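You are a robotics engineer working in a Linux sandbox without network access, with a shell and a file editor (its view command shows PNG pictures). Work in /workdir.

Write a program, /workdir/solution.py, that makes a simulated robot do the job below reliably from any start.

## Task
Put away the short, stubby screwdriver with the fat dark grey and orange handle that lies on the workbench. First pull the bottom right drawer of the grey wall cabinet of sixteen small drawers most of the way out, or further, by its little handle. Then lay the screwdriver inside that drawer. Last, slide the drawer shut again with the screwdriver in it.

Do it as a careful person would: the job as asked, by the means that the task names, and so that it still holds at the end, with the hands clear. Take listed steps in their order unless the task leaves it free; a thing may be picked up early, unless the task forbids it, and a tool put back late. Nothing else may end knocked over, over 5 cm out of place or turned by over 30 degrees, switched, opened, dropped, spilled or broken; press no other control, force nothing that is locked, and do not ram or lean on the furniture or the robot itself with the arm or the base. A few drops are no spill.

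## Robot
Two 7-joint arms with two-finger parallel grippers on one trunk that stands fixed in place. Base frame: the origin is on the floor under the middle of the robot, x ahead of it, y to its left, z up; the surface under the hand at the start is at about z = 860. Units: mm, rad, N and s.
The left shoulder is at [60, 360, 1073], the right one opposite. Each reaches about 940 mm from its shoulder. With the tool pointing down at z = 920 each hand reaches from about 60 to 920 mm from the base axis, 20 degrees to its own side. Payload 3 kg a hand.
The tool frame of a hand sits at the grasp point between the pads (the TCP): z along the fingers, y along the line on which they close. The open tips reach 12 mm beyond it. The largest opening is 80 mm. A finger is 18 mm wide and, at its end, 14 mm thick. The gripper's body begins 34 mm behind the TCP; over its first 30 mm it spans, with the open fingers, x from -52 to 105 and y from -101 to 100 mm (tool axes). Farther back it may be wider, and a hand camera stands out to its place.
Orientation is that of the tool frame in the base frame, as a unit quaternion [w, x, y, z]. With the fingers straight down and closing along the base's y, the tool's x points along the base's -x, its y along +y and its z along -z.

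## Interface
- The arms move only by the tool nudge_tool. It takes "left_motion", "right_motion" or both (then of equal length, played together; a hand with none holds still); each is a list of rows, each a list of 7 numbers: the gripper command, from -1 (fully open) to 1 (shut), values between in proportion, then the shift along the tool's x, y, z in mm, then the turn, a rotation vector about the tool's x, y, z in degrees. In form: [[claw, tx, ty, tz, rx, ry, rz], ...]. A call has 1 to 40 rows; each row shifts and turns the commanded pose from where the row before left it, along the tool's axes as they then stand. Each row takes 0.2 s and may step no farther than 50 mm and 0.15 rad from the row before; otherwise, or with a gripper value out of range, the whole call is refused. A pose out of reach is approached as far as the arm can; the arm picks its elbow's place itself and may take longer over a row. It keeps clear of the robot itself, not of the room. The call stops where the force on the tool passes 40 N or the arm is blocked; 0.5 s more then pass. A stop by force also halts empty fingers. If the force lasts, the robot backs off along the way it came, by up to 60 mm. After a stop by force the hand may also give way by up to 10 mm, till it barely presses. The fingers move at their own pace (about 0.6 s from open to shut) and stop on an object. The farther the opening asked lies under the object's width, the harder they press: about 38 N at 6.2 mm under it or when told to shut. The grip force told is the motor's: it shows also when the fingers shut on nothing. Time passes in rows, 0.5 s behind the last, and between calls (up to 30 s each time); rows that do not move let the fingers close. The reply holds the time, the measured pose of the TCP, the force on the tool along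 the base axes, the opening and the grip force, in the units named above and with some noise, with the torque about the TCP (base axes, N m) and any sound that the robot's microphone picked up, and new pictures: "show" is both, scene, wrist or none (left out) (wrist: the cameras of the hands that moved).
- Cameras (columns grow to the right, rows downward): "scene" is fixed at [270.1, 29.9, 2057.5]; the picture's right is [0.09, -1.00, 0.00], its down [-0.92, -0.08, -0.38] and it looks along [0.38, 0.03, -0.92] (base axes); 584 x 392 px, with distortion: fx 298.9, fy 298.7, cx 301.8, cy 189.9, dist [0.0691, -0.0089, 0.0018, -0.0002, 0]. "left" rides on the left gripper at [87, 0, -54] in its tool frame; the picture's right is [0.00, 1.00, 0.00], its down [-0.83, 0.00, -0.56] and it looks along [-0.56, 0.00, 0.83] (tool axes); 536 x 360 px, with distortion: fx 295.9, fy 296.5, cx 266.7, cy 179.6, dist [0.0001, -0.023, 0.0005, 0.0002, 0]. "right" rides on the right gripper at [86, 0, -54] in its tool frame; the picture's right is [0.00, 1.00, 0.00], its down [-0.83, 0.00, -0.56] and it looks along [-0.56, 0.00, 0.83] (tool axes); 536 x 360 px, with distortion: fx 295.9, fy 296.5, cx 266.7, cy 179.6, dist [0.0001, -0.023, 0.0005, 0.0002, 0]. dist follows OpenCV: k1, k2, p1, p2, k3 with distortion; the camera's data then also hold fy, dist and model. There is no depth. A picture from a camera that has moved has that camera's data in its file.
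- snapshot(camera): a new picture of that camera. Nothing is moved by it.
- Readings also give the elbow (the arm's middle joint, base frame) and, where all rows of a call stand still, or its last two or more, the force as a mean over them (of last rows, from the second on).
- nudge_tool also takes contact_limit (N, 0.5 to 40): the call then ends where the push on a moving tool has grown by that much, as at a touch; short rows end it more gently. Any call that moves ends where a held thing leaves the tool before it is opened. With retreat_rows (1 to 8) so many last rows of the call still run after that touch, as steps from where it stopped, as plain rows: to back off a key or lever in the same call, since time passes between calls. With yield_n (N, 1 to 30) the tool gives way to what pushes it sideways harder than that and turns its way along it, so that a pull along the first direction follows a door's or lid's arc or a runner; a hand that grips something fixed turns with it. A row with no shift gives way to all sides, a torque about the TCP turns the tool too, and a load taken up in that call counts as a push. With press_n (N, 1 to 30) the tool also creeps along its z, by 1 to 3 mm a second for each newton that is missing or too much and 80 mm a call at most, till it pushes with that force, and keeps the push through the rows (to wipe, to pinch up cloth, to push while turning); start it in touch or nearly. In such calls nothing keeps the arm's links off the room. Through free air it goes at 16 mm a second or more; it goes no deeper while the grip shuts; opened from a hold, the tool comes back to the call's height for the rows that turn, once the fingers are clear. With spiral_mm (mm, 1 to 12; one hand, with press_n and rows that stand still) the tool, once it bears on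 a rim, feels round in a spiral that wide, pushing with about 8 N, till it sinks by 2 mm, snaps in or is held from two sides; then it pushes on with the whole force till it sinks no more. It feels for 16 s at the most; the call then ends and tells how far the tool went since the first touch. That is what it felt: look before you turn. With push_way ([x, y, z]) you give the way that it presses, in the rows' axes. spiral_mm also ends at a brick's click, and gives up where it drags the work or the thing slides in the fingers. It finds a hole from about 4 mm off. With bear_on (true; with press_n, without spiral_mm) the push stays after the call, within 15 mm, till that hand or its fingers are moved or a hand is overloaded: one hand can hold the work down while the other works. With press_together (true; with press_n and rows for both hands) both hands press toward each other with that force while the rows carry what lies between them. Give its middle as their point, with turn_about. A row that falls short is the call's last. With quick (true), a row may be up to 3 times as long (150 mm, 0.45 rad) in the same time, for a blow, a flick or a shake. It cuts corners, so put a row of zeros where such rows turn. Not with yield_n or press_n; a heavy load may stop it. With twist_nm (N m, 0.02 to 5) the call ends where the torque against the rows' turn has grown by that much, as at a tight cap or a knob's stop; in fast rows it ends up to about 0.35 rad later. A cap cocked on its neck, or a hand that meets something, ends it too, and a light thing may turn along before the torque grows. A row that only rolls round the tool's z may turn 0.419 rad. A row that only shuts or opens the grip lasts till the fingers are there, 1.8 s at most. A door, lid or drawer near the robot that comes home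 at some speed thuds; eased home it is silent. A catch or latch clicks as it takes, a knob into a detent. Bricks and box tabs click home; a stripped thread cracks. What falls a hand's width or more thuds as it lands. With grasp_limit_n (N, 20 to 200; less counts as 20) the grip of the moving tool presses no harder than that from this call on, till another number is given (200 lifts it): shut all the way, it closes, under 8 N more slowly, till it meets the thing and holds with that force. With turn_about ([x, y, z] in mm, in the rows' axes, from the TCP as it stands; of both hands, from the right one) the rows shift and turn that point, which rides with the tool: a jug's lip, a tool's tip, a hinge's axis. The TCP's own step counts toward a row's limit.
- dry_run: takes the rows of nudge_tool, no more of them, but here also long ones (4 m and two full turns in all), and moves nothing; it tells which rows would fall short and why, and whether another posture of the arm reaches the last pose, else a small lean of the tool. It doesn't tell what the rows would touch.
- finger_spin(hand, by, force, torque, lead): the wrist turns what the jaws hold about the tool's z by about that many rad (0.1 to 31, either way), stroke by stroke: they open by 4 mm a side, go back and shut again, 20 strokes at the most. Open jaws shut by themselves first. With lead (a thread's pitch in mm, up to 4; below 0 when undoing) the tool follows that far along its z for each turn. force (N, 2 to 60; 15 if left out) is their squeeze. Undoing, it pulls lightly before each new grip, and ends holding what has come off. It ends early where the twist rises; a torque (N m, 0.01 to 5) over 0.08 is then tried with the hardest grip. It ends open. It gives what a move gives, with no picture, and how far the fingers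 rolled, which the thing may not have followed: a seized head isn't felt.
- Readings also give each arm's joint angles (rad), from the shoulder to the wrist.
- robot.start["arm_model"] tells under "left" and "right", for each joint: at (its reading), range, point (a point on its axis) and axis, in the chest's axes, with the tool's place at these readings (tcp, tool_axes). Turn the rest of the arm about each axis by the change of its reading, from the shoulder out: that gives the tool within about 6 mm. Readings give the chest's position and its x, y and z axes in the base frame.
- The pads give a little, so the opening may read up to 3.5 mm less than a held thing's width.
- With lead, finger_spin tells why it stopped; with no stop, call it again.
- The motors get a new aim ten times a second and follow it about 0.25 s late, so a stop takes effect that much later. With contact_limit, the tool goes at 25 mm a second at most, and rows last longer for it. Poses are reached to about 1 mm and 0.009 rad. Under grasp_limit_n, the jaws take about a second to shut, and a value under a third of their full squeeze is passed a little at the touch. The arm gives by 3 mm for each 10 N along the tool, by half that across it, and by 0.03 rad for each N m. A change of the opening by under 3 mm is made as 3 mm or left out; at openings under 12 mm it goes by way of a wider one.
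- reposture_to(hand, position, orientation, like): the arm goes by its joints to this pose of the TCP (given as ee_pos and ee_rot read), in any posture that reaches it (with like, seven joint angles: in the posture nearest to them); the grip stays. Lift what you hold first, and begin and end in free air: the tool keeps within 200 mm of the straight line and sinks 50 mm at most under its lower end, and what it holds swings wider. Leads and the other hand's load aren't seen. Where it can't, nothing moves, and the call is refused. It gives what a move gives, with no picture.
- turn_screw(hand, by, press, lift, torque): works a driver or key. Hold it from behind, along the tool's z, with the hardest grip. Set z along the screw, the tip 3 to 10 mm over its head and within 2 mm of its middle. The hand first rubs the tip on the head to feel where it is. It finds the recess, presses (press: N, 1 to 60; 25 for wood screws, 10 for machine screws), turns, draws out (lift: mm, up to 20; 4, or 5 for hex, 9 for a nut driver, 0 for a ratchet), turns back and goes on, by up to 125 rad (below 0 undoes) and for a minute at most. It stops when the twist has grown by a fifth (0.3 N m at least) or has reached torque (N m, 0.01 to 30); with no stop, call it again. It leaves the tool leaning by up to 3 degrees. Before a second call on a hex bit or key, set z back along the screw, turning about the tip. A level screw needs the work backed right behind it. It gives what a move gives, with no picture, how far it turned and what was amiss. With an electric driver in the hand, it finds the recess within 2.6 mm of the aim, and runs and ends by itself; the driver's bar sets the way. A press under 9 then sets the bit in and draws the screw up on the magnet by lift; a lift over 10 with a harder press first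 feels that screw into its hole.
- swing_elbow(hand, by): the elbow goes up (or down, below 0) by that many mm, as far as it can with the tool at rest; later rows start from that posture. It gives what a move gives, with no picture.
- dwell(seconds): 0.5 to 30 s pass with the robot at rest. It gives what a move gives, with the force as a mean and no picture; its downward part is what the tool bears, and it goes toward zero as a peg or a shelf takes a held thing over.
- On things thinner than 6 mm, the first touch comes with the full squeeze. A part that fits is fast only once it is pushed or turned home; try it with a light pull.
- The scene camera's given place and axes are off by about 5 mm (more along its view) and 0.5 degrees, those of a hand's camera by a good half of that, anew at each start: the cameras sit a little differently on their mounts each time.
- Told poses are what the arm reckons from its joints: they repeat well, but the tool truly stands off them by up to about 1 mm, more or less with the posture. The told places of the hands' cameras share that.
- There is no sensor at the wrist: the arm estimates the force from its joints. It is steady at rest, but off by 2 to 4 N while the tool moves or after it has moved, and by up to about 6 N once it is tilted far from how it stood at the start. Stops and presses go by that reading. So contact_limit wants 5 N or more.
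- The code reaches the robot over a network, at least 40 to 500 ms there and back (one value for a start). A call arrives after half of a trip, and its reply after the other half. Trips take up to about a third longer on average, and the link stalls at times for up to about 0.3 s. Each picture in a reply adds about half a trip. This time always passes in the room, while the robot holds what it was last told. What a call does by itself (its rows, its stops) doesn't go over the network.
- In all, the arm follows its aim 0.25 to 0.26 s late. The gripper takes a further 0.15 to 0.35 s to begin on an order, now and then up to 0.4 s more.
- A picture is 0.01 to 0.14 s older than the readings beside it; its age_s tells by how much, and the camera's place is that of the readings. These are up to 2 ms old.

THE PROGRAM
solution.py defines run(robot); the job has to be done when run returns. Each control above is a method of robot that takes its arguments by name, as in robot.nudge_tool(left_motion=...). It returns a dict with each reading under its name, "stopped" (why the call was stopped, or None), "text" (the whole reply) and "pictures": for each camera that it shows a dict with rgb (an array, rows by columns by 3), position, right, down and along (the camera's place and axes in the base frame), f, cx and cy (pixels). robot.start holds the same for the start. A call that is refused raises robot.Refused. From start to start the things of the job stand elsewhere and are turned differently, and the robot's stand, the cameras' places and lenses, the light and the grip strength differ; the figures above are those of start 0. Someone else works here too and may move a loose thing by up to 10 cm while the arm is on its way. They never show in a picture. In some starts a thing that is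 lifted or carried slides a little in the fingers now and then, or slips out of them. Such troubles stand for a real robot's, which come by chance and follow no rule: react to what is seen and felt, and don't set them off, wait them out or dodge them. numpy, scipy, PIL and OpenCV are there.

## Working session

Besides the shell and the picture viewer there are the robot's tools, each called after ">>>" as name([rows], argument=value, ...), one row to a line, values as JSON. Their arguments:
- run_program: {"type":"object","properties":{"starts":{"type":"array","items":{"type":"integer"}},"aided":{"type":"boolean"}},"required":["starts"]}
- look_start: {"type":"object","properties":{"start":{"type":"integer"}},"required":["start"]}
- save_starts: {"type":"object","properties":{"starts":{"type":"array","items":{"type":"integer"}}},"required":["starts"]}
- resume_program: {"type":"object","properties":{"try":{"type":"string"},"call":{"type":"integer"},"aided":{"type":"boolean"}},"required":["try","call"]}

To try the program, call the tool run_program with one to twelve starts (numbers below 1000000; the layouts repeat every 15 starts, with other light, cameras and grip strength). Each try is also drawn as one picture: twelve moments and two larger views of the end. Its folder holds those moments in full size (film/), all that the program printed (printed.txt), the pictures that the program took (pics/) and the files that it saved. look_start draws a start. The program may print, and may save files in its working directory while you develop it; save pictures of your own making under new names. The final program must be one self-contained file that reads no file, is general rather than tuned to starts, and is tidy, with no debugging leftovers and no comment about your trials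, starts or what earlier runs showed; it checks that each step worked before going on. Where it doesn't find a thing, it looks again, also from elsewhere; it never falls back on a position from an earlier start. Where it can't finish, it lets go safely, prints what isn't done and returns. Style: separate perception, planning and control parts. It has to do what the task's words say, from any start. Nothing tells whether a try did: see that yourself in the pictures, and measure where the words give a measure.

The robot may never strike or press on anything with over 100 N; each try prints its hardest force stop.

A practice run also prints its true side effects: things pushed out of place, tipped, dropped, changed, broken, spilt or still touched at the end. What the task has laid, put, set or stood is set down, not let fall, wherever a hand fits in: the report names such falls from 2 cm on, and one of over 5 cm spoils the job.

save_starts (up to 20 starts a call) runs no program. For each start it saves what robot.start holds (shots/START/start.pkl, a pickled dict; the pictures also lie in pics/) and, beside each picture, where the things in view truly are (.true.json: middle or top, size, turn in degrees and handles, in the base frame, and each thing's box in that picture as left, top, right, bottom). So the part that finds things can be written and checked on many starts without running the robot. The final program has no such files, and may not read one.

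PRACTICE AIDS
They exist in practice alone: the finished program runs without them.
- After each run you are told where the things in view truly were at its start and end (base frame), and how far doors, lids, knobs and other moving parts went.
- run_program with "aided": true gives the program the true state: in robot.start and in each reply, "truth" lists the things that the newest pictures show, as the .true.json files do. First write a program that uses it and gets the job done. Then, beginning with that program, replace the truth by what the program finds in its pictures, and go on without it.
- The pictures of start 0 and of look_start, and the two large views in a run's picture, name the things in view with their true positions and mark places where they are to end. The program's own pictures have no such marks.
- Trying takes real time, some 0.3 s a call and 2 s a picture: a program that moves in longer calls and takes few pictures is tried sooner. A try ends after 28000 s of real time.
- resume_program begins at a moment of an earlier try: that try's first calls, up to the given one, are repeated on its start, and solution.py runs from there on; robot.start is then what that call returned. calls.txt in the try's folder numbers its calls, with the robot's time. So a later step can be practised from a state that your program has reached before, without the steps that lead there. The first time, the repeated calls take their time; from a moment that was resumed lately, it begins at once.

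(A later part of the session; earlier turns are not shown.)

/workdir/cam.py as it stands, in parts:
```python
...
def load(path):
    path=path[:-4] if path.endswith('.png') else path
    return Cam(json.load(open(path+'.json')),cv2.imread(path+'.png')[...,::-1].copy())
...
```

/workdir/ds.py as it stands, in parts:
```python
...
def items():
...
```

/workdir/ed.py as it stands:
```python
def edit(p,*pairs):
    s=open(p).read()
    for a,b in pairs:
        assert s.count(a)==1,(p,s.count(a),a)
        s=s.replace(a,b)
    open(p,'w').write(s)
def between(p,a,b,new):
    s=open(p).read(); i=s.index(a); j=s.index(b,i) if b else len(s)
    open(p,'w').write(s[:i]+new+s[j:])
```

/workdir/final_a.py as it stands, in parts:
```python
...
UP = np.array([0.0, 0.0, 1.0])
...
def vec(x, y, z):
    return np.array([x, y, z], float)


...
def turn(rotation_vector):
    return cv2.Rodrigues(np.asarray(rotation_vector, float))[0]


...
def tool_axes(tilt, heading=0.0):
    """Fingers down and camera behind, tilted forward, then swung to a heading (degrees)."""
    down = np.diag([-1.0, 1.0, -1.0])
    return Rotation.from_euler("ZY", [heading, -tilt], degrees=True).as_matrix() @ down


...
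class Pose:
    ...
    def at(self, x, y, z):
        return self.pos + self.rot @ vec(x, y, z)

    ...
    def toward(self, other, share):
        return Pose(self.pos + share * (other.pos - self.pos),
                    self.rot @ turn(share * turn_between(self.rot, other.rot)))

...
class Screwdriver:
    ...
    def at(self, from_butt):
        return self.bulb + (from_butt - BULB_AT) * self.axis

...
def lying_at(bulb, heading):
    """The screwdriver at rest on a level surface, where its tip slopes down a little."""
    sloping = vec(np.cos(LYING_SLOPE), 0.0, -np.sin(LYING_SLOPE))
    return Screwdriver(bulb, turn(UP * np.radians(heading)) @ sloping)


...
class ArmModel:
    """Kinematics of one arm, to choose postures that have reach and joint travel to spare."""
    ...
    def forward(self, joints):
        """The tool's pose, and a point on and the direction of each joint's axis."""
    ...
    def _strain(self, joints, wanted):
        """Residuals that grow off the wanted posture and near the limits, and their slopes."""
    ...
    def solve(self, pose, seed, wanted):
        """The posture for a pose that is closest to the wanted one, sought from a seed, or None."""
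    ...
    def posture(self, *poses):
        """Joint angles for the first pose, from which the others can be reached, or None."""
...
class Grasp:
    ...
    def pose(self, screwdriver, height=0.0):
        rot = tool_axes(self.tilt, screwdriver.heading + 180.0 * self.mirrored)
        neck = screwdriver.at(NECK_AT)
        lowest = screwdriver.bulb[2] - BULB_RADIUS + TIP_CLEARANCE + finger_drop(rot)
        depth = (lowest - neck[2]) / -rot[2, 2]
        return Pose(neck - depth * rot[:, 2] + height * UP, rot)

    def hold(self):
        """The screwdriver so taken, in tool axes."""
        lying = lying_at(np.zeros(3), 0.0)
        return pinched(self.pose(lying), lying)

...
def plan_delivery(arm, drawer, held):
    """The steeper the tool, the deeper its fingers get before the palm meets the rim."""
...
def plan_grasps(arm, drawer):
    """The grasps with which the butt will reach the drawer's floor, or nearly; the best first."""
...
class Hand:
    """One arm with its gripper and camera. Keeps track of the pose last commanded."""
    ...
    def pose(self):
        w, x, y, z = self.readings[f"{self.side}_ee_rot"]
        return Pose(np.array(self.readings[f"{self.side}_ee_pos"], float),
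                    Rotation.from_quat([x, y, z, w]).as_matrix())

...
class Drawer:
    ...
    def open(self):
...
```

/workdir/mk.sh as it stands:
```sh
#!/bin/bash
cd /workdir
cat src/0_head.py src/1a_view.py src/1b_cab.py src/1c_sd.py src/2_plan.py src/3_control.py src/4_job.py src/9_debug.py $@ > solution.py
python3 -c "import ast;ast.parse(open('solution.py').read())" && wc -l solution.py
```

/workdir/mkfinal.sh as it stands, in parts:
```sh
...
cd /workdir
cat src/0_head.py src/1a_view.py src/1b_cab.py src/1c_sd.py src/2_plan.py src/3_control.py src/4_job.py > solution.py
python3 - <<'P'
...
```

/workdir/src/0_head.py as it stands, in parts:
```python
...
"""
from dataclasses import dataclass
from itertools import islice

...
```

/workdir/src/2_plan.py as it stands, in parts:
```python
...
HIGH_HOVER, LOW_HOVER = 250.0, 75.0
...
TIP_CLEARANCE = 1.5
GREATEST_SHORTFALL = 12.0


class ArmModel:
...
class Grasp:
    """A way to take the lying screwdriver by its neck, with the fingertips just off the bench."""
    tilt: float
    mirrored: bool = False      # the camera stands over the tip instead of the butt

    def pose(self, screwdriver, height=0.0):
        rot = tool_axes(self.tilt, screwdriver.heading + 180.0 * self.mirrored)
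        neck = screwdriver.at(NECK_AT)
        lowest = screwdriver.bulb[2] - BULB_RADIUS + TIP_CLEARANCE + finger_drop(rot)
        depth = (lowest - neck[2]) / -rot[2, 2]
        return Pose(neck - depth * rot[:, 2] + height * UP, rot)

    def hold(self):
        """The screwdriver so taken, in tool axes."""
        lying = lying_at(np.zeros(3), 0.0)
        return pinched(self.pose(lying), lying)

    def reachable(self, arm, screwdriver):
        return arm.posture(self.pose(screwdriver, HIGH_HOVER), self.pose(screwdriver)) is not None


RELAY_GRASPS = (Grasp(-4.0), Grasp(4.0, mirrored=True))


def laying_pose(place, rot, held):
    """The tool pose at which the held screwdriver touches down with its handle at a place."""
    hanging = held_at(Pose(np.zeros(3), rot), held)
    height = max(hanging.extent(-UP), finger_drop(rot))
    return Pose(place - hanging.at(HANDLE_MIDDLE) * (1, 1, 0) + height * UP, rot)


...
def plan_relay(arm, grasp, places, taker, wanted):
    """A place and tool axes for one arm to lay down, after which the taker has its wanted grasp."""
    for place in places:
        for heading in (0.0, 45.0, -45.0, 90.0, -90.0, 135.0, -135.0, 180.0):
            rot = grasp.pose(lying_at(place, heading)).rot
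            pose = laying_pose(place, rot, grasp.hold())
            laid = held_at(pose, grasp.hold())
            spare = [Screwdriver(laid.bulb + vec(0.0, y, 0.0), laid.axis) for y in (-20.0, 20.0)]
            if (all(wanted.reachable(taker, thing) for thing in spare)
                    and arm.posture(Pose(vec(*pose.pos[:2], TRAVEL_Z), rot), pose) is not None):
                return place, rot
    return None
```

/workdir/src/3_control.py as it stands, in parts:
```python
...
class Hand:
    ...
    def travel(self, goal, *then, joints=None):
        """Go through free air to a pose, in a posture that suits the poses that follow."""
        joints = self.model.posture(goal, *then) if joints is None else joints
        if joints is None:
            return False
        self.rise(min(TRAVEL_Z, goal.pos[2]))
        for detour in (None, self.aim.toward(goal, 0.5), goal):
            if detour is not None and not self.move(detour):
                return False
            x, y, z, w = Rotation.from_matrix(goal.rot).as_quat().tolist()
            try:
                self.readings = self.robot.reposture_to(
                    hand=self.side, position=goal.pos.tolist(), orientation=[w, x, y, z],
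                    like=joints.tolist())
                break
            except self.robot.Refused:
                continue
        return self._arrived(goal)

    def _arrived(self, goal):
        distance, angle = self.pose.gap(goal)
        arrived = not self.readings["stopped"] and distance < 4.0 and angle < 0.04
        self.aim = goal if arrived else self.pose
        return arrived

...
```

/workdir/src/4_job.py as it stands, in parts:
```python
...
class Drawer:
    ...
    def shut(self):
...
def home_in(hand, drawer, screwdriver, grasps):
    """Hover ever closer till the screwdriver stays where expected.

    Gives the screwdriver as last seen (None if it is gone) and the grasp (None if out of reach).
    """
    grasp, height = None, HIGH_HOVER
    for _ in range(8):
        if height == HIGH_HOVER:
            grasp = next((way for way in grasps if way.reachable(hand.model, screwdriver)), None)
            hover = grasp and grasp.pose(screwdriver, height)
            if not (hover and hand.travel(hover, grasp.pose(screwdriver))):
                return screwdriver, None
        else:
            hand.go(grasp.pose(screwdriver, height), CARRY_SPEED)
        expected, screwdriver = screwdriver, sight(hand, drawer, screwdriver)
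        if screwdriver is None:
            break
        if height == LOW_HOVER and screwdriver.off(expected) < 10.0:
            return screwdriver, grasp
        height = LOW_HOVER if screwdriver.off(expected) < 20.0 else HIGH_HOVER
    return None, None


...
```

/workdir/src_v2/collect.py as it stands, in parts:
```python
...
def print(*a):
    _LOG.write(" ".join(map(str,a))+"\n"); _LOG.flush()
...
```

>>> run_program(starts=[43512,841108,472739])

```text
start 43512: the program ran to its end; ended at 138 s after 71 calls; force stops 0; side effects: none; picture: runs/028_start43512/film.png
truly, at the start (base frame, mm): bottom right small parts cabinet drawer middle [964.0, -5.0, 1199.0], slid to 0.0 (shut 0.0, open 125.0); stubby screwdriver middle [337.0, 149.0, 872.0], turned 26.0 degrees; bottom right small parts cabinet drawer inside top [966.0, -5.0, 1182.0], turned -90.0 degrees
truly, at the end (base frame, mm): bottom right small parts cabinet drawer middle [964.0, -5.0, 1199.0], slid to -0.0 (shut 0.0, open 125.0); stubby screwdriver middle [964.0, -5.0, 1193.0], turned -1.0 degrees; bottom right small parts cabinet drawer inside top [966.0, -5.0, 1182.0], turned -90.0 degrees; big screwdriver middle [255.0, 542.0, 896.0], turned -172.0 degrees; oak chisel middle [288.0, 616.0, 901.0], turned 21.0 degrees; maroon screwdriver middle [276.0, 562.0, 889.0], turned -172.0 degrees; long chisel middle [298.0, 542.0, 887.0], turned 180.0 degrees
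truly, parts that move: bottom right small parts cabinet drawer slides from 0 (shut) to 125 (open) mm: 0 at the start, 0 to 124.8 on the way, -0 at the end; right screw turns from -1080 (shut) to 0 (open) degrees: 0 at the start, 0 to 0 on the way, 0 at the end; left screw turns from -1080 (shut) to 0 (open) degrees: -1080 at the start, -1080 to -1080 on the way, -1080 at the end; second right small parts cabinet drawer slides from 0 (shut) to 125 (open) mm: 0 at the start, 0 to 0 on the way, 0 at the end; top right small parts cabinet drawer slides from 0 (shut) to 125 (open) mm: 0 at the start, 0 to 0 on the way, 0 at the end; third right small parts cabinet drawer slides from 0 (shut) to 125 (open) mm: 0 at the start, 0 to 0 on the way, 0 at the end; second third small parts cabinet drawer slides from 0 (shut) to 125 (open) mm: 0 at the start, 0 to 0 on the way, 0 at the end; top third small parts cabinet drawer slides from 0 (shut) to 125 (open) mm: 0 at the start, 0 to 0 on the way, 0 at the end
Done: the screwdriver is in the shut drawer.

start 841108: the program ran to its end; ended at 160 s after 71 calls; force stops 0; side effects: none; picture: runs/028_start841108/film.png
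truly, at the start (base frame, mm): bottom right small parts cabinet drawer middle [964.0, -56.0, 1199.0], slid to 0.0 (shut 0.0, open 125.0); stubby screwdriver middle [349.0, 60.0, 872.0], turned 43.0 degrees; bottom right small parts cabinet drawer inside top [965.0, -56.0, 1182.0], turned -90.0 degrees
truly, at the end (base frame, mm): bottom right small parts cabinet drawer middle [964.0, -56.0, 1199.0], slid to -0.0 (shut 0.0, open 125.0); big screwdriver middle [255.0, 492.0, 896.0], turned -172.0 degrees; oak chisel middle [288.0, 566.0, 901.0], turned 21.0 degrees; orange pliers middle [312.0, 594.0, 899.0], turned -155.0 degrees; maroon screwdriver middle [276.0, 512.0, 889.0], turned -172.0 degrees; orange pliers handle middle [294.0, 594.0, 898.0], turned to 0.0 degrees (shut 0.0, open 28.0); rusty bolster middle [312.0, 626.0, 906.0], turned 178.0 degrees; ash tool handle middle [165.0, 583.0, 890.0], turned -81.0 degrees; split chisel handle middle [215.0, 521.0, 884.0], turned 6.0 degrees; long chisel middle [298.0, 492.0, 887.0], turned 180.0 degrees; striped screwdriver middle [157.0, 707.0, 930.0], turned 175.0 degrees
truly, parts that move: bottom right small parts cabinet drawer slides from 0 (shut) to 125 (open) mm: 0 at the start, 0 to 124.8 on the way, -0 at the end; right screw turns from -1080 (shut) to 0 (open) degrees: 0 at the start, 0 to 0 on the way, 0 at the end; left screw turns from -1080 (shut) to 0 (open) degrees: -1080 at the start, -1080 to -1080 on the way, -1080 at the end; second right small parts cabinet drawer slides from 0 (shut) to 125 (open) mm: 0 at the start, 0 to 0 on the way, 0 at the end; top right small parts cabinet drawer slides from 0 (shut) to 125 (open) mm: 0 at the start, 0 to 0 on the way, 0 at the end; third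 right small parts cabinet drawer slides from 0 (shut) to 125 (open) mm: 0 at the start, 0 to 0 on the way, 0 at the end; second third small parts cabinet drawer slides from 0 (shut) to 125 (open) mm: 0 at the start, 0 to 0 on the way, 0 at the end; top third small parts cabinet drawer slides from 0 (shut) to 125 (open) mm: 0 at the start, 0 to 0 on the way, 0 at the end
Done: the screwdriver is in the shut drawer.

start 472739: the program ran to its end; ended at 227 s after 109 calls; force stops 0; side effects: none; picture: runs/028_start472739/film.png
truly, at the start (base frame, mm): bottom right small parts cabinet drawer middle [964.0, -56.0, 1199.0], slid to 0.0 (shut 0.0, open 125.0); stubby screwdriver middle [352.0, -31.0, 872.0], turned -89.0 degrees; bottom right small parts cabinet drawer inside top [965.0, -56.0, 1182.0], turned -90.0 degrees
truly, at the end (base frame, mm): bottom right small parts cabinet drawer middle [964.0, -56.0, 1199.0], slid to -0.0 (shut 0.0, open 125.0); bottom right small parts cabinet drawer inside top [965.0, -56.0, 1182.0], turned -90.0 degrees; big screwdriver middle [255.0, 492.0, 896.0], turned -172.0 degrees; oak chisel middle [288.0, 566.0, 901.0], turned 21.0 degrees; orange pliers middle [312.0, 594.0, 899.0], turned -155.0 degrees; orange pliers handle middle [294.0, 594.0, 898.0], turned to 0.0 degrees (shut 0.0, open 28.0); maroon screwdriver middle [276.0, 512.0, 889.0], turned -172.0 degrees; rusty bolster middle [312.0, 626.0, 906.0], turned 178.0 degrees; ash tool handle middle [165.0, 583.0, 890.0], turned -81.0 degrees; split chisel handle middle [215.0, 521.0, 884.0], turned 6.0 degrees; long chisel middle [298.0, 492.0, 887.0], turned 180.0 degrees; striped screwdriver middle [157.0, 707.0, 930.0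], turned 175.0 degrees
truly, parts that move: bottom right small parts cabinet drawer slides from 0 (shut) to 125 (open) mm: 0 at the start, 0 to 124.8 on the way, -0 at the end; right screw turns from -1080 (shut) to 0 (open) degrees: 0 at the start, 0 to 0 on the way, 0 at the end; left screw turns from -1080 (shut) to 0 (open) degrees: -1080 at the start, -1080 to -1080 on the way, -1080 at the end; second right small parts cabinet drawer slides from 0 (shut) to 125 (open) mm: 0 at the start, 0 to 0 on the way, 0 at the end; top right small parts cabinet drawer slides from 0 (shut) to 125 (open) mm: 0 at the start, 0 to 0 on the way, 0 at the end; third right small parts cabinet drawer slides from 0 (shut) to 125 (open) mm: 0 at the start, 0 to 0 on the way, 0 at the end; second third small parts cabinet drawer slides from 0 (shut) to 125 (open) mm: 0 at the start, 0 to 0 on the way, 0 at the end; top third small parts cabinet drawer slides from 0 (shut) to 125 (open) mm: 0 at the start, 0 to 0 on the way, 0 at the end
Done: the screwdriver is in the shut drawer.
```

```bash
cd /workdir; r=runs/028_start472739; awk 'NR>27{d=$2-p; printf "%s:%s(%.1f) ", $1, substr($4,1,3), d} {p=$2} END{print ""}' $r/calls.txt; python3 - <<'E'
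import glob,cv2,numpy as np,json,os
fs=sorted(glob.glob('runs/028_start472739/pics/*.png'))[9:]
fs+= [sorted(glob.glob(f'runs/028_start{s}/pics/*.png'))[-1] for s in (43512,841108)]
ims=[]
for f in fs:
    im=cv2.resize(cv2.imread(f),(322,216)); im=np.ascontiguousarray(255*(im/255.)**0.75).astype(np.uint8)
    j=json.load(open(f[:-4]+'.json'))
    cv2.putText(im,f.split('start')[1][:6]+' '+os.path.basename(f)[:3]+' '+str([round(v) for v in j['position']]),(3,12),0,0.42,(0,255,255)); ims.append(im)
while len(ims)%4: ims.append(np.zeros_like(ims[0]))
cv2.imwrite('o.png',np.vstack([np.hstack(ims[i:i+4]) for i in range(0,len(ims),4)]))
E
```

```text
28:nud(1.8) 29:rep(5.7) 30:sna(0.0) 31:rep(8.2) 32:sna(0.1) 33:nud(4.7) 34:sna(0.1) 35:nud(2.3) 36:nud(0.8) 37:nud(1.8) 38:nud(4.6) 39:nud(2.0) 40:nud(1.2) 41:sna(0.0) 42:nud(1.3) 43:nud(3.2) 44:nud(0.9) 45:sna(0.1) 46:nud(2.5) 47:nud(0.9) 48:rep(2.2) 49:nud(8.6) 50:nud(0.9) 51:nud(4.6) 52:nud(2.2) 53:nud(1.6) 54:nud(1.2) 55:nud(1.2) 56:nud(3.2) 57:rep(6.5) 58:nud(1.1) 59:sna(0.1) 60:rep(4.2) 61:sna(0.1) 62:rep(8.0) 63:sna(0.1) 64:nud(4.5) 65:sna(0.1) 66:nud(2.2) 67:nud(1.2) 68:nud(1.7) 69:nud(4.6) 70:nud(2.0) 71:nud(1.2) 72:sna(0.1) 73:nud(1.2) 74:nud(3.2) 75:nud(0.9) 76:sna(0.1) 77:nud(2.8) 78:rep(7.2) 79:nud(0.9) 80:sna(0.1) 81:nud(1.1) 82:nud(2.8) 83:nud(1.0) 84:sna(0.1) 85:nud(1.1) 86:nud(3.2) 87:nud(4.2) 88:nud(1.5) 89:nud(3.6) 90:nud(2.8) 91:rep(3.2) 92:nud(1.2) 93:sna(0.0) 94:nud(2.1) 95:nud(6.6) 96:nud(3.4) 97:nud(1.1) 98:nud(0.8) 99:nud(1.7) 100:nud(2.0) 101:nud(1.0) 102:nud(0.8) 103:sna(0.0) 104:rep(0.9) 105:rep(3.5) 
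```

View /workdir/o.png

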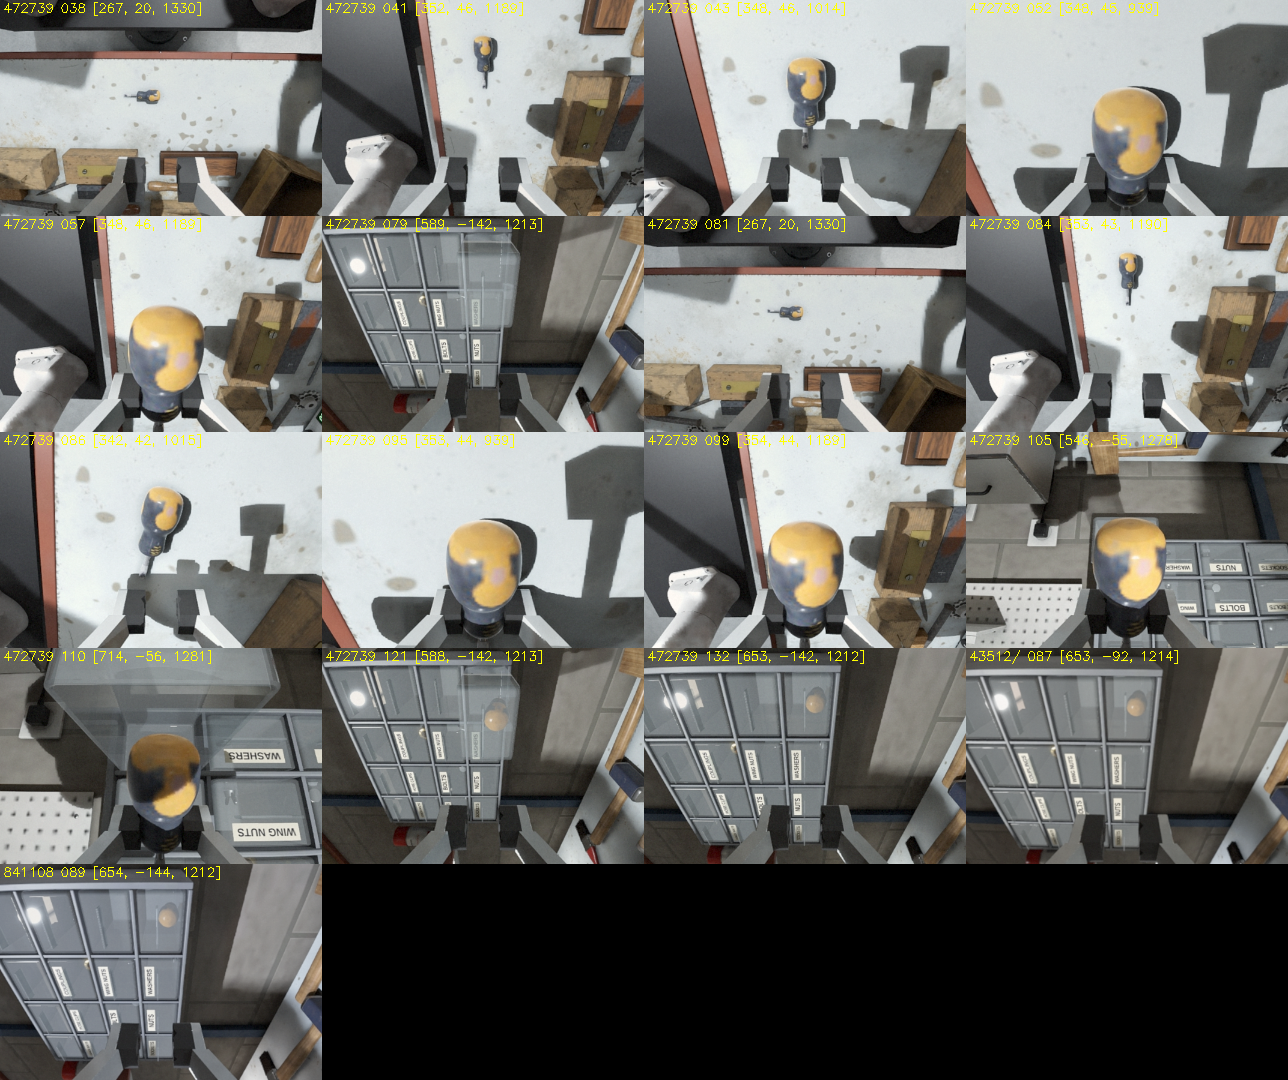

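```bash
cd /workdir; cat runs/028_start472739/pics/000_right.json | head -c 300; echo; cat > solution.py <<'E'
def run(robot):
    s = robot.start
    print({k: v for k, v in s.items() if k in ("t", "stopped", "right_ee_pos", "right_ee_rot", "right_ft_force", "right_joint angles", "right_elbow")})
E
for r in runs/0*_start*; do if [ -f $r/log.txt ]; then n=$(grep -c "travel -> False" $r/log.txt); [ $n -gt 0 ] && echo -n "$r:$n "; fi; done; echo; for r in runs/016* runs/017* runs/024* runs/028*; do echo -n "${r##*start}:$(awk '{printf "%s",substr($4,1,1)}' $r/calls.txt | grep -oE 'nnns.*' | grep -oE 'snnns(n*)r' | head -1) "; done
```

```text
{"position": [329.7, -250.6, 1482.9], "right": [0.0013, 1.0, 0.0002], "down": [0.8268, -0.0012, 0.5626], "along": [0.5626, -0.0006, -0.8268], "f": 295.9, "cx": 266.7, "cy": 179.6, "fy": 296.5, "dist": [0.0001, -0.023, 0.0005, 0.0002, 0], "model": "radial", "age_s": 0.14}

300:snnnsr 301:snnnsr 302:snnnsr 303:snnnsr 304:snnnsr 305:snnnsr 306:snnnsr 307:snnnsr 308:snnnsr 309:snnnsr 310:snnnsr 311:snnnsr 312:snnnsr 313:snnnsr 314:snnnsr 144006:snnnsr 207026:snnnsr 260418:snnnsr 357068:snnnsr 38854:snnnsr 481500:snnnsr 518410:snnnsr 603725:snnnsr 72901:snnnsr 829657:snnnsr 915302:snnnsr 990009:snnnsr 43512:snnnsr 472739:snnnsnnr 841108:snnnsr 
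```

>>> resume_program(try="runs/028_start472739", call=47)

```text
start 472739: the program ran to its end; ended at 97 s after 0 calls; force stops 0; side effects: screwdriver stubby is still touched; picture: runs/029_start472739/film.png
truly, at the start (base frame, mm): bottom right small parts cabinet drawer middle [964.0, -56.0, 1199.0], slid to 0.0 (shut 0.0, open 125.0); stubby screwdriver middle [352.0, -31.0, 872.0], turned -89.0 degrees; bottom right small parts cabinet drawer inside top [965.0, -56.0, 1182.0], turned -90.0 degrees
truly, at the end (base frame, mm): bottom right small parts cabinet drawer middle [839.0, -56.0, 1199.0], slid to 124.8 (shut 0.0, open 125.0); stubby screwdriver middle [448.0, -40.0, 1175.0], turned -64.0 degrees; bottom right small parts cabinet drawer inside top [841.0, -56.0, 1182.0], turned -90.0 degrees; left screw middle [555.0, -105.0, 917.0], turned to -1080.0 degrees (shut -1080.0, open 0.0); right screw middle [555.0, -185.0, 909.0], turned to 0.0 degrees (shut -1080.0, open 0.0); beech block with a brass plate middle [555.0, -145.0, 883.0], turned -90.0 degrees; oilstone middle [552.0, 130.0, 876.0], turned -90.0 degrees; nail middle [555.0, -330.0, 946.0], slid to 0.0 (shut 0.0, open 29.0); steel flat bar middle [655.0, -145.0, 865.0], turned -90.0 degrees; paring chisel middle [635.0, 110.0, 870.0], turned 84.0 degrees; marked pine rail middle [715.0, 100.0, 880.0], turned -90.0 degrees; cabinet screwdriver middle [725.0, -160.0, 868.0], turned -83.0 degrees; big screwdriver middle [255.0, 492.0, 896.0], turned -172.0 degrees; oak chisel middle [288.0, 566.0, 901.0], turned 21.0 degrees; orange pliers middle [312.0, 594.0, 899.0], turned -155.0 degrees; orange pliers handle middle [294.0, 594.0, 898.0], turned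 to 0.0 degrees (shut 0.0, open 28.0)
truly, parts that move: bottom right small parts cabinet drawer slides from 0 (shut) to 125 (open) mm: 0 at the start, 0 to 124.8 on the way, 124.8 at the end; nail slides from 0 (shut) to 29 (open) mm: 0 at the start, 0 to 0 on the way, 0 at the end; right screw turns from -1080 (shut) to 0 (open) degrees: 0 at the start, 0 to 0 on the way, 0 at the end; left screw turns from -1080 (shut) to 0 (open) degrees: -1080 at the start, -1080 to -1080 on the way, -1080 at the end; second right small parts cabinet drawer slides from 0 (shut) to 125 (open) mm: 0 at the start, 0 to 0 on the way, 0 at the end; top right small parts cabinet drawer slides from 0 (shut) to 125 (open) mm: 0 at the start, 0 to 0 on the way, 0 at the end; third right small parts cabinet drawer slides from 0 (shut) to 125 (open) mm: 0 at the start, 0 to 0 on the way, 0 at the end; second third small parts cabinet drawer slides from 0 (shut) to 125 (open) mm: 0 at the start, 0 to 0 on the way, 0 at the end
{'stopped': None, 't': 97.3, 'right_ee_pos': [447.7, -41.1, 1177.2], 'right_ee_rot': [0.079, 0.5, 0.861, 0.035], 'right_ft_force': [0.3, 1.2, -0.7], 'right_joint angles': [-0.234, 1.721, 2.417, 1.976, -1.593, 2.44, -3.644], 'right_elbow': [385.8, -380.9, 1087.2]}
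```

```bash
cd /workdir; cat > t50.py <<'E'
import pickle, numpy as np, final_a as S
np.set_printoptions(precision=2, suppress=True, linewidth=200)
st=pickle.load(open('shots/14/start.pkl','rb'))
arm=S.ArmModel(st,'right'); print(arm.low, arm.high)
cab=S.Pose(S.vec(890,-56,1208),np.eye(3)); dr=S.Pose(cab.at(-125,0,0),cab.rot)
gs=S.plan_grasps(arm,dr); print(gs)
for h in (-80,-86,-89,-92,-100):
    sd=S.lying_at(S.vec(352,0,875),h)
    j=arm.posture(gs[0].pose(sd,250),gs[0].pose(sd)); print(h,j)
d=S.plan_delivery(arm,dr,gs[0].hold()); print(d.joints,d.before.pos,d.tilt)
E
python3 t50.py
python3 - <<'E'
s=open('/workdir/final_a.py').read()
s+='''

def run(robot):
    np.set_printoptions(precision=2, suppress=True, linewidth=200)
    s = robot.start
    print(s["right_joint angles"], s["right_ee_pos"], "arm_model" in s)
    rot = tool_axes(32.0)
    x, y, z, w = Rotation.from_matrix(rot).as_quat().tolist()
    try:
        r = robot.reposture_to(hand="right", position=[642.0, -56.0, 1293.0], orientation=[w, x, y, z], like=[0.45, 0.2, 0.0, 1.7, 0.0, 1.1, 0.0])
        print(r["right_joint angles"])
    except robot.Refused as e:
        print(e)
'''
open('/workdir/solution.py','w').write(s)
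E
```

```text
[-2.86 -1.73 -2.86  0.1  -2.86 -0.58 -3.65] [2.86 1.73 2.86 3.04 2.86 3.12 2.08]
[Grasp(tilt=-8.0, mirrored=False), Grasp(tilt=-12.0, mirrored=False), Grasp(tilt=-16.0, mirrored=False), Grasp(tilt=-4.0, mirrored=False), Grasp(tilt=-22.0, mirrored=False), Grasp(tilt=2.0, mirrored=False), Grasp(tilt=8.0, mirrored=False)]
-80 [-0.25 -0.67  0.87  2.33  0.65  1.29  1.71]
-86 [-0.83  1.24  2.11  2.3  -0.96  1.58 -3.18]
-89 [-0.87  1.18  2.11  2.31 -0.92  1.53 -3.15]
-92 [-0.89  1.16  2.11  2.32 -0.91  1.51 -3.1 ]
-100 [-0.91  1.13  2.13  2.34 -0.9   1.48 -2.96]
[ 0.81  0.   -0.26  1.72 -0.43  0.88  0.73] [ 646.1   -56.   1290.11] 30.0
```

>>> resume_program(try="runs/028_start472739", call=45)

```text
start 472739: the program ran to its end; ended at 103 s after 1 calls; force stops 0; side effects: screwdriver stubby is still touched; picture: runs/030_start472739/film.png
truly, at the start (base frame, mm): bottom right small parts cabinet drawer middle [964.0, -56.0, 1199.0], slid to 0.0 (shut 0.0, open 125.0); stubby screwdriver middle [352.0, -31.0, 872.0], turned -89.0 degrees; bottom right small parts cabinet drawer inside top [965.0, -56.0, 1182.0], turned -90.0 degrees
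truly, at the end (base frame, mm): bottom right small parts cabinet drawer middle [839.0, -56.0, 1199.0], slid to 124.8 (shut 0.0, open 125.0); stubby screwdriver middle [643.0, -57.0, 1291.0], turned -4.0 degrees; bottom right small parts cabinet drawer inside top [841.0, -56.0, 1182.0], turned -90.0 degrees; third right small parts cabinet drawer middle [964.0, -56.0, 1272.0], slid to 0.0 (shut 0.0, open 125.0); second right small parts cabinet drawer middle [964.0, -56.0, 1345.0], slid to 0.0 (shut 0.0, open 125.0); third third small parts cabinet drawer middle [964.0, 41.0, 1272.0], slid to 0.0 (shut 0.0, open 125.0); second third small parts cabinet drawer middle [964.0, 41.0, 1345.0], slid to 0.0 (shut 0.0, open 125.0); brass coupling middle [966.0, 41.0, 1341.0], turned 0.0 degrees; top right small parts cabinet drawer middle [964.0, -56.0, 1418.0], slid to 0.0 (shut 0.0, open 125.0); bottom third small parts cabinet drawer middle [964.0, 41.0, 1199.0], slid to 0.0 (shut 0.0, open 125.0); top third small parts cabinet drawer middle [964.0, 41.0, 1418.0], slid to 0.0 (shut 0.0, open 125.0); bolt middle [966.0, 138.0, 1263.0], turned 0.0 degrees; hose clip middle [966.0, 138.0, 1334.0], turned 0.0 degrees; third second small parts cabinet drawer middle [964.0, 138.0, 1272.0], slid to 0.0 (shut 0.0, open 125.0); second second small parts cabinet drawer middle [964.0, 138.0, 1345.0], slid to 0.0 (shut 0.0, open 125.0); bottom second small parts cabinet drawer middle [964.0, 138.0, 1199.0], slid to 0.0 (shut 0.0, open 125.0)
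truly, parts that move: bottom right small parts cabinet drawer slides from 0 (shut) to 125 (open) mm: 0 at the start, 0 to 124.8 on the way, 124.8 at the end; nail slides from 0 (shut) to 29 (open) mm: 0 at the start, 0 to 0 on the way, 0 at the end; right screw turns from -1080 (shut) to 0 (open) degrees: 0 at the start, 0 to 0 on the way, 0 at the end; left screw turns from -1080 (shut) to 0 (open) degrees: -1080 at the start, -1080 to -1080 on the way, -1080 at the end; second right small parts cabinet drawer slides from 0 (shut) to 125 (open) mm: 0 at the start, 0 to 0 on the way, 0 at the end; top right small parts cabinet drawer slides from 0 (shut) to 125 (open) mm: 0 at the start, 0 to 0 on the way, 0 at the end; third right small parts cabinet drawer slides from 0 (shut) to 125 (open) mm: 0 at the start, 0 to 0 on the way, 0 at the end; second third small parts cabinet drawer slides from 0 (shut) to 125 (open) mm: 0 at the start, 0 to 0 on the way, 0 at the end
[-0.878, 1.176, 2.11, 2.316, -0.916, 1.52, -3.176] [351.5, -32.2, 1124.4] True
[0.274, 0.035, 0.276, 1.632, -0.339, 1.014, 0.654]
```

```bash
cd /workdir; cp final_a.py solution.py; cat > t51.py <<'E'
import pickle, numpy as np, final_a as S
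np.set_printoptions(precision=2, suppress=True, linewidth=200)
st=pickle.load(open('shots/14/start.pkl','rb'))
arm=S.ArmModel(st,'right')
cab=S.Pose(S.vec(890,-56,1208),np.eye(3)); dr=S.Pose(cab.at(-125,0,0),cab.rot)
gs=S.plan_grasps(arm,dr); d=S.plan_delivery(arm,dr,gs[0].hold())
def cands(*poses):
    for forearm, wrist in ((0.0, 0.5), (0.0, -2.3), (-1.8, 0.5)):
        j=arm.EASY.copy(); j[4],j[6]=forearm,wrist; w,s=arm.EASY,0; js=[]
        for p in reversed(poses):
            w=j=arm.solve(p,j,w)
            if j is None: break
            s+=np.sum(arm._strain(j,arm.EASY)[0]**2); js.append(j)
        yield (None if j is None else js),s
def swing(a,b):
    P=np.array([arm.forward(a+(b-a)*t)[0].pos for t in np.linspace(0,1,30)])
    u=P[-1]-P[0]; t=np.clip((P-P[0])@u/(u@u),0,1)
    return round(np.linalg.norm(P-P[0]-t[:,None]*u,axis=1).max()), round(min(P[0,2],P[-1,2])-P[:,2].min())
for h in (-80,-89,-100,-110,-120,-135,-150,180,150,120,90):
    sd=S.lying_at(S.vec(352,0,875),h)
    for js,s in cands(gs[0].pose(sd,250),gs[0].pose(sd)):
        if js is not None: print(h,round(s,1),js[1],'low',js[0][[1,2,6]],swing(js[1],d.joints))
        else: print(h,None)
E
python3 t51.py
```

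```text
-80 3.9 [-0.25 -0.67  0.87  2.33  0.65  1.29  1.71] low [ 0.06 -0.39  1.92] (59, 0)
-80 9.1 [-0.8   1.28  2.1   2.28 -0.98  1.62 -3.27] low [ 1.02  1.47 -3.27] (273, 262)
-80 3.9 [-0.25 -0.67  0.87  2.33  0.65  1.29  1.71] low [ 0.06 -0.39  1.92] (59, 0)
-89 9.3 [ 2.41  1.25 -2.14  2.29  1.09  1.75  1.55] low [ 0.43 -1.41  1.64] (256, 178)
-89 8.4 [-0.87  1.18  2.11  2.31 -0.92  1.53 -3.15] low [ 0.69  1.43 -3.2 ] (265, 248)
-89 9.3 [ 2.41  1.25 -2.14  2.29  1.09  1.75  1.55] low [ 0.43 -1.41  1.64] (256, 178)
-100 10.7 [ 2.41  1.32 -2.15  2.31  1.12  1.78  1.73] low [ 0.74 -1.48  1.71] (267, 186)
-100 8.3 [-0.91  1.13  2.13  2.34 -0.9   1.48 -2.96] low [ 0.41  1.4  -3.16] (262, 240)
-100 10.7 [ 2.41  1.32 -2.15  2.31  1.12  1.78  1.73] low [ 0.74 -1.48  1.71] (267, 186)
-110 None
-110 8.4 [-0.93  1.1   2.14  2.36 -0.89  1.46 -2.79] low [ 0.24  1.39 -3.15] (261, 235)
-110 None
-120 None
-120 2.2 [ 1.13 -0.48 -0.23  2.44 -0.1   1.04 -3.23] low [ 0.02  0.22 -3.38] (20, 0)
-120 None
-135 None
-135 1.1 [ 0.81 -0.47  0.08  2.44  0.03  1.03 -3.05] low [ 0.02  0.09 -2.98] (24, 0)
-135 1.1 [ 0.81 -0.47  0.08  2.44  0.03  1.03 -3.05] low [ 0.02  0.09 -2.98] (24, 0)
-150 None
-150 0.9 [ 0.84 -0.46  0.08  2.43 -0.02  1.04 -2.74] low [ 0.02  0.1  -2.58] (26, 0)
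-150 0.9 [ 0.84 -0.46  0.08  2.43 -0.02  1.04 -2.74] low [ 0.02  0.1  -2.58] (26, 0)
180 None
180 0.5 [ 0.89 -0.4   0.09  2.37 -0.09  1.1  -2.13] low [ 0.05  0.1  -1.91] (30, 0)
180 0.5 [ 0.89 -0.4   0.09  2.37 -0.09  1.1  -2.13] low [ 0.05  0.1  -1.91] (30, 0)
150 0.3 [ 0.91 -0.31  0.09  2.27 -0.12  1.18 -1.57] low [ 0.11  0.1  -1.38] (31, 0)
150 0.3 [ 0.91 -0.31  0.09  2.27 -0.12  1.18 -1.57] low [ 0.11  0.1  -1.38] (31, 0)
150 0.3 [ 0.91 -0.31  0.09  2.27 -0.12  1.18 -1.57] low [ 0.11  0.1  -1.38] (31, 0)
120 0.2 [ 0.9  -0.21  0.1   2.16 -0.11  1.26 -1.07] low [ 0.16  0.1  -0.92] (30, 0)
120 0.2 [ 0.9  -0.21  0.1   2.16 -0.11  1.26 -1.07] low [ 0.16  0.1  -0.92] (30, 0)
120 0.2 [ 0.9  -0.21  0.1   2.16 -0.11  1.26 -1.07] low [ 0.16  0.1  -0.92] (30, 0)
90 0.1 [ 0.86 -0.14  0.09  2.07 -0.07  1.33 -0.6 ] low [ 0.21  0.09 -0.5 ] (28, 0)
90 0.1 [ 0.86 -0.14  0.09  2.07 -0.07  1.33 -0.6 ] low [ 0.21  0.09 -0.5 ] (28, 0)
90 0.1 [ 0.86 -0.14  0.09  2.07 -0.07  1.33 -0.6 ] low [ 0.21  0.09 -0.5 ] (28, 0)
```

```bash
cd /workdir; python3 - <<'E'
s=open('/workdir/final_a.py').read()
s+='''

def run(robot):
    np.set_printoptions(precision=2, suppress=True, linewidth=200)
    h = Hand(robot, "right"); p0 = h.pose; j0 = np.array(robot.start["right_joint angles"]); arm = h.model
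    rng = np.random.default_rng(0); msgs = set()
    def rep(pose, like):
        x, y, z, w = Rotation.from_matrix(pose.rot).as_quat().tolist()
        try:
            t = h.readings["t"]
            h.readings = robot.reposture_to(hand="right", position=pose.pos.tolist(), orientation=[w, x, y, z], **({} if like is None else {"like": list(map(float, like))}))
            return f"{h.readings['t'] - t:.0f}"
        except robot.Refused as e:
            msgs.add(str(e)[:260]); return "X"
    out = {k: [] for k in ("back", "planned", "easy", "via", "via2", "none")}
    for i in range(8):
        start = Pose(p0.pos + rng.uniform(-3, 3, 3), turn(UP * np.radians(rng.uniform(-4, 4))) @ p0.rot)
        goal = Pose(vec(644, -56, 1291) + rng.uniform(-3, 3, 3), tool_axes(rng.choice([30.0, 32.0, 34.0])))
        js = arm.solve(start, j0, j0); jg = arm.posture(goal)
        for name in ("planned", "easy", "via", "via2"):
            if h.readings["right_joint angles"][2] < 1.5 or name == "planned":
                b = rep(start, js); out["back"].append(b)
                if b == "X": continue
            via = Pose(start.pos, tool_axes(0.0)) if name == "via" else Pose(start.toward(goal, 0.5).pos, goal.rot)
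            out[name].append(rep(goal, jg) if name == "planned" else rep(goal, arm.EASY) if name == "easy" else rep(via, arm.posture(via)))
    for k, v in out.items(): print(k, " ".join(v))
    print(*msgs, sep="\\n")
'''
open('/workdir/solution.py','w').write(s)
E
```

```text
(no output)
```

>>> resume_program(try="runs/028_start472739", call=45)

```text
start 472739: the program ran to its end; ended at 346 s after 54 calls; force stops 0; side effects: screwdriver stubby was dropped, not set down; picture: runs/031_start472739/film.png
truly, at the start (base frame, mm): bottom right small parts cabinet drawer middle [964.0, -56.0, 1199.0], slid to 0.0 (shut 0.0, open 125.0); stubby screwdriver middle [352.0, -31.0, 872.0], turned -89.0 degrees; bottom right small parts cabinet drawer inside top [965.0, -56.0, 1182.0], turned -90.0 degrees
truly, at the end (base frame, mm): bottom right small parts cabinet drawer middle [839.0, -56.0, 1199.0], slid to 124.8 (shut 0.0, open 125.0); stubby screwdriver middle [669.0, 67.0, 872.0], turned 79.0 degrees; bottom right small parts cabinet drawer inside top [841.0, -56.0, 1182.0], turned -90.0 degrees; beech block with a brass plate middle [555.0, -145.0, 883.0], turned -90.0 degrees; oilstone middle [552.0, 130.0, 876.0], turned -90.0 degrees; steel flat bar middle [655.0, -145.0, 865.0], turned -90.0 degrees; paring chisel middle [635.0, 110.0, 870.0], turned 84.0 degrees; cabinet screwdriver middle [725.0, -160.0, 868.0], turned -83.0 degrees; marked pine rail middle [716.0, 100.0, 880.0], turned -90.0 degrees; big screwdriver middle [255.0, 492.0, 896.0], turned -172.0 degrees; oak chisel middle [288.0, 566.0, 901.0], turned 21.0 degrees; orange pliers middle [312.0, 594.0, 899.0], turned -155.0 degrees; orange pliers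 handle middle [294.0, 594.0, 898.0], turned to 0.0 degrees (shut 0.0, open 28.0); maroon screwdriver middle [276.0, 512.0, 889.0], turned -172.0 degrees; rusty bolster middle [312.0, 626.0, 906.0], turned 178.0 degrees; ash tool handle middle [165.0, 583.0, 890.0], turned -81.0 degrees
truly, parts that move: bottom right small parts cabinet drawer slides from 0 (shut) to 125 (open) mm: 0 at the start, 0 to 124.8 on the way, 124.8 at the end; left screw turns from -1080 (shut) to 0 (open) degrees: -1080 at the start, -1080 to -1080 on the way, -1080 at the end; right screw turns from -1080 (shut) to 0 (open) degrees: 0 at the start, 0 to 0 on the way, 0 at the end; orange pliers handle turns from 0 (shut) to 28 (open) degrees: 0 at the start, 0 to 0 on the way, 0 at the end; third right small parts cabinet drawer slides from 0 (shut) to 125 (open) mm: 0 at the start, 0 to 0 on the way, 0 at the end; second right small parts cabinet drawer slides from 0 (shut) to 125 (open) mm: 0 at the start, 0 to 0 on the way, 0 at the end; third third small parts cabinet drawer slides from 0 (shut) to 125 (open) mm: 0 at the start, 0 to 0 on the way, 0 at the end; second third small parts cabinet drawer slides from 0 (shut) to 125 (open) mm: 0 at the start, 0 to 0 on the way, 0 at the end
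back 1 6 1 6 6 X 7 6 7 7 X 6 9 6 1 6 5 6 6 6 6 6 6 6
planned X 6 6 6 6 6 6
easy 7 6 6 6 X X 6 7
via X X X X X 7 6
via2 X 7 7 7 X 5 6 6
none 
it found no way there; nothing moved
```

```bash
cd /workdir; python3 - <<'E'
from ed import *
edit('src/0_head.py',('from dataclasses import dataclass\n','from dataclasses import dataclass, replace\n'))
edit('src/2_plan.py',
('''    mirrored: bool = False      # the camera stands over the tip instead of the butt
''','''    swing: float = 0.0      # off the screwdriver's heading; at 180 the camera is over the tip
'''),
('screwdriver.heading + 180.0 * self.mirrored','screwdriver.heading + self.swing'),
('''    def reachable(self, arm, screwdriver):
        return arm.posture(self.pose(screwdriver, HIGH_HOVER), self.pose(screwdriver)) is not None


RELAY_GRASPS = (Grasp(-4.0), Grasp(4.0, mirrored=True))
''','''    def posture(self, arm, screwdriver):
        """Joint angles at the high hover from which the arm can make this grasp, or None."""
        return arm.posture(self.pose(screwdriver, HIGH_HOVER), self.pose(screwdriver))


RELAY_GRASPS = (Grasp(-4.0), Grasp(4.0, swing=180.0))


def choose_grasp(arm, screwdriver, grasps):
    """The first of the grasps that is in reach, or None.

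    It is made a little askew where that spares the arm a twisted posture: the fingers turn the
    screwdriver into line as they shut.
    """
    for grasp in grasps:
        twisted = []
        for skew in (0.0, 5.0, -5.0, 10.0, -10.0):
            way = replace(grasp, swing=grasp.swing + skew)
            joints = way.posture(arm, screwdriver)
            if joints is not None:
                if abs(joints[2]) < GREATEST_TWIST:
                    return way
                twisted.append(way)
        if twisted:
            return twisted[0]
    return None
'''),
('all(wanted.reachable(taker, thing) for thing in spare)','all(wanted.posture(taker, thing) is not None for thing in spare)'),
('GREATEST_SHORTFALL = 12.0\n','GREATEST_SHORTFALL = 12.0\nGREATEST_TWIST = 1.2    # of the upper arm, in rad\n'))
edit('src/4_job.py',('grasp = next((way for way in grasps if way.reachable(hand.model, screwdriver)), None)','grasp = choose_grasp(hand.model, screwdriver, grasps)'))
edit('src/3_control.py',
('''            x, y, z, w = Rotation.from_matrix(goal.rot).as_quat().tolist()
            try:
                self.readings = self.robot.reposture_to(
                    hand=self.side, position=goal.pos.tolist(), orientation=[w, x, y, z],
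                    like=joints.tolist())
                break
            except self.robot.Refused:
                continue
        return self._arrived(goal)
''','''            if self._reposture(goal, joints):
                break
        return self._arrived(goal)

    def _reposture(self, goal, joints):
        """Go by the joints to a posture, or to one close to it. False if no way was found."""
        x, y, z, w = Rotation.from_matrix(goal.rot).as_quat().tolist()
        for twist in (0.0, 0.15, -0.15, 0.3, -0.3):
            try:
                self.readings = self.robot.reposture_to(
                    hand=self.side, position=goal.pos.tolist(), orientation=[w, x, y, z],
                    like=(joints + twist * np.eye(7)[2]).tolist())
                return True
            except self.robot.Refused:
                continue
        return False
'''))
E
./mkfinal.sh; cat > t52.py <<'E'
import pickle, json, time, numpy as np, solution as S
np.set_printoptions(precision=2, suppress=True, linewidth=200)
for s in range(15):
    st=pickle.load(open(f'shots/{s}/start.pkl','rb')); T={t['name']:t for t in json.load(open(f'shots/{s}/pics/000_scene.true.json'))['things']}
    c=T['bottom right small parts cabinet drawer']['centre']; t=T['stubby screwdriver']
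    side='left' if c[1]>0 else 'right'; arm=S.ArmModel(st,side)
    dr=S.Pose(S.vec(c[0]-74-125,c[1],1208),np.eye(3)); gs=S.plan_grasps(arm,dr); out=[]
    for dh in ((0,) if s not in (6,9,14) else (-4,-2,0,2,4)):
        h=t['yaw']+dh; a=np.radians(h); sd=S.lying_at(S.vec(t['centre'][0]-31*np.cos(a),t['centre'][1]-31*np.sin(a),875),h)
        g=S.choose_grasp(arm,sd,gs); print(s,side,h,g.tilt,g.swing,g.posture(arm,sd), arm.posture(g.pose(sd))[6].round(2))
E
python3 t52.py
```

```text
unused: ['run']
undefined: ['trouble']
long: [] lines 1424
0 right -21.0 -8.0 0.0 [0.84 0.4  0.09 1.39 0.1  1.4  1.27] 1.22
1 left 156.0 -12.0 0.0 [ 0.44 -0.57 -0.01  2.55 -0.01  0.96 -3.13] -3.13
2 left 159.0 -8.0 0.0 [ 0.9  -0.46  0.09  2.43 -0.05  1.06 -2.5 ] -2.3
3 left -15.0 -12.0 0.0 [ 0.35 -0.6  -0.02  2.47  0.    1.48  0.07] 0.05
4 left 25.0 -12.0 0.0 [ 0.05 -0.69 -0.04  2.53  0.07  1.48  0.44] 0.35
5 left 0.0 -8.0 0.0 [ 0.87 -0.17  0.11  2.11  0.14  1.28  0.93] 0.88
6 right -76.0 -12.0 0.0 [ 0.25 -0.37  0.17  2.33  0.29  1.16  1.62] 1.41
6 right -74.0 -12.0 0.0 [ 0.32 -0.37  0.11  2.33  0.27  1.16  1.6 ] 1.38
6 right -72.0 -12.0 0.0 [ 0.38 -0.36  0.05  2.32  0.24  1.17  1.59] 1.35
6 right -70.0 -12.0 0.0 [ 0.42 -0.35  0.01  2.32  0.23  1.17  1.56] 1.32
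6 right -68.0 -12.0 0.0 [ 0.42 -0.35  0.01  2.31  0.23  1.18  1.53] 1.29
7 left -10.0 -8.0 0.0 [ 0.77 -0.04  0.09  1.95  0.09  1.34  0.65] 0.62
8 left -161.0 -8.0 0.0 [ 0.94 -0.37  0.1   2.33 -0.11  1.15 -1.73] -1.52
9 left -78.0 -12.0 0.0 [ 0.98  0.1   0.12  1.77 -0.06  1.47 -0.25] -0.18
9 left -76.0 -12.0 0.0 [ 0.98  0.1   0.12  1.77 -0.06  1.48 -0.22] -0.16
9 left -74.0 -12.0 0.0 [ 0.98  0.1   0.12  1.77 -0.05  1.48 -0.18] -0.13
9 left -72.0 -12.0 0.0 [ 0.98  0.1   0.12  1.77 -0.05  1.48 -0.15] -0.1
9 left -70.0 -12.0 0.0 [ 0.97  0.1   0.12  1.77 -0.04  1.48 -0.12] -0.08
10 left 4.0 -8.0 0.0 [0.82 0.01 0.1  1.91 0.12 1.31 0.95] 0.9
11 left 20.0 -8.0 0.0 [ 0.54 -0.49  0.03  2.41  0.13  1.31  0.88] 0.77
12 right 26.0 -12.0 0.0 [0.92 0.18 0.12 1.67 0.09 1.47 0.57] 0.53
13 right 43.0 -8.0 0.0 [ 0.85 -0.06  0.1   1.98  0.04  1.36  0.19] 0.21
14 right -93.0 -8.0 10.0 [-0.35 -0.78  0.92  2.33  0.75  1.36  1.7 ] -3.23
14 right -91.0 -8.0 5.0 [-0.39 -0.81  0.94  2.33  0.78  1.38  1.73] -3.21
14 right -89.0 -8.0 5.0 [-0.38 -0.8   0.94  2.33  0.77  1.38  1.7 ] -3.22
14 right -87.0 -8.0 5.0 [-0.32 -0.75  0.91  2.33  0.72  1.35  1.7 ] 1.98
14 right -85.0 -8.0 5.0 [-0.26 -0.7   0.87  2.34  0.67  1.31  1.7 ] 1.94
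```

```bash
cd /workdir; python3 - <<'E'
from ed import *
between('src/2_plan.py','''    for grasp in grasps:
        twisted = []''','def laying_pose','''    for grasp in grasps:
        rated = []
        for skew in (0.0, 6.0, -6.0, 12.0, -12.0):
            way = replace(grasp, swing=grasp.swing + skew)
            joints = way.posture(arm, screwdriver)
            if joints is not None:
                rated.append((max(abs(joints[2]), EASY_TWIST) + 0.002 * abs(skew), way))
        if rated:
            return min(rated, key=lambda rating: rating[0])[1]
    return None


''')
edit('src/2_plan.py',('GREATEST_TWIST = 1.2    # of the upper arm, in rad','EASY_TWIST = 0.5    # of the upper arm, in rad'))
E
./mkfinal.sh; python3 t52.py | awk '$1==14 || $5!=0'; ./mk.sh
```

```text
unused: ['run']
undefined: ['trouble']
long: [] lines 1422
14 right -93.0 -8.0 12.0 [-0.29 -0.72  0.89  2.34  0.7   1.33  1.7 ] 1.96
14 right -91.0 -8.0 12.0 [-0.23 -0.67  0.85  2.34  0.65  1.3   1.7 ] 1.93
14 right -89.0 -8.0 12.0 [-0.17 -0.63  0.81  2.34  0.6   1.27  1.71] 1.89
14 right -87.0 -8.0 12.0 [-0.1  -0.59  0.76  2.34  0.56  1.25  1.71] 1.86
14 right -85.0 -8.0 12.0 [-0.03 -0.55  0.71  2.35  0.51  1.23  1.71] 1.82
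1469 solution.py
```

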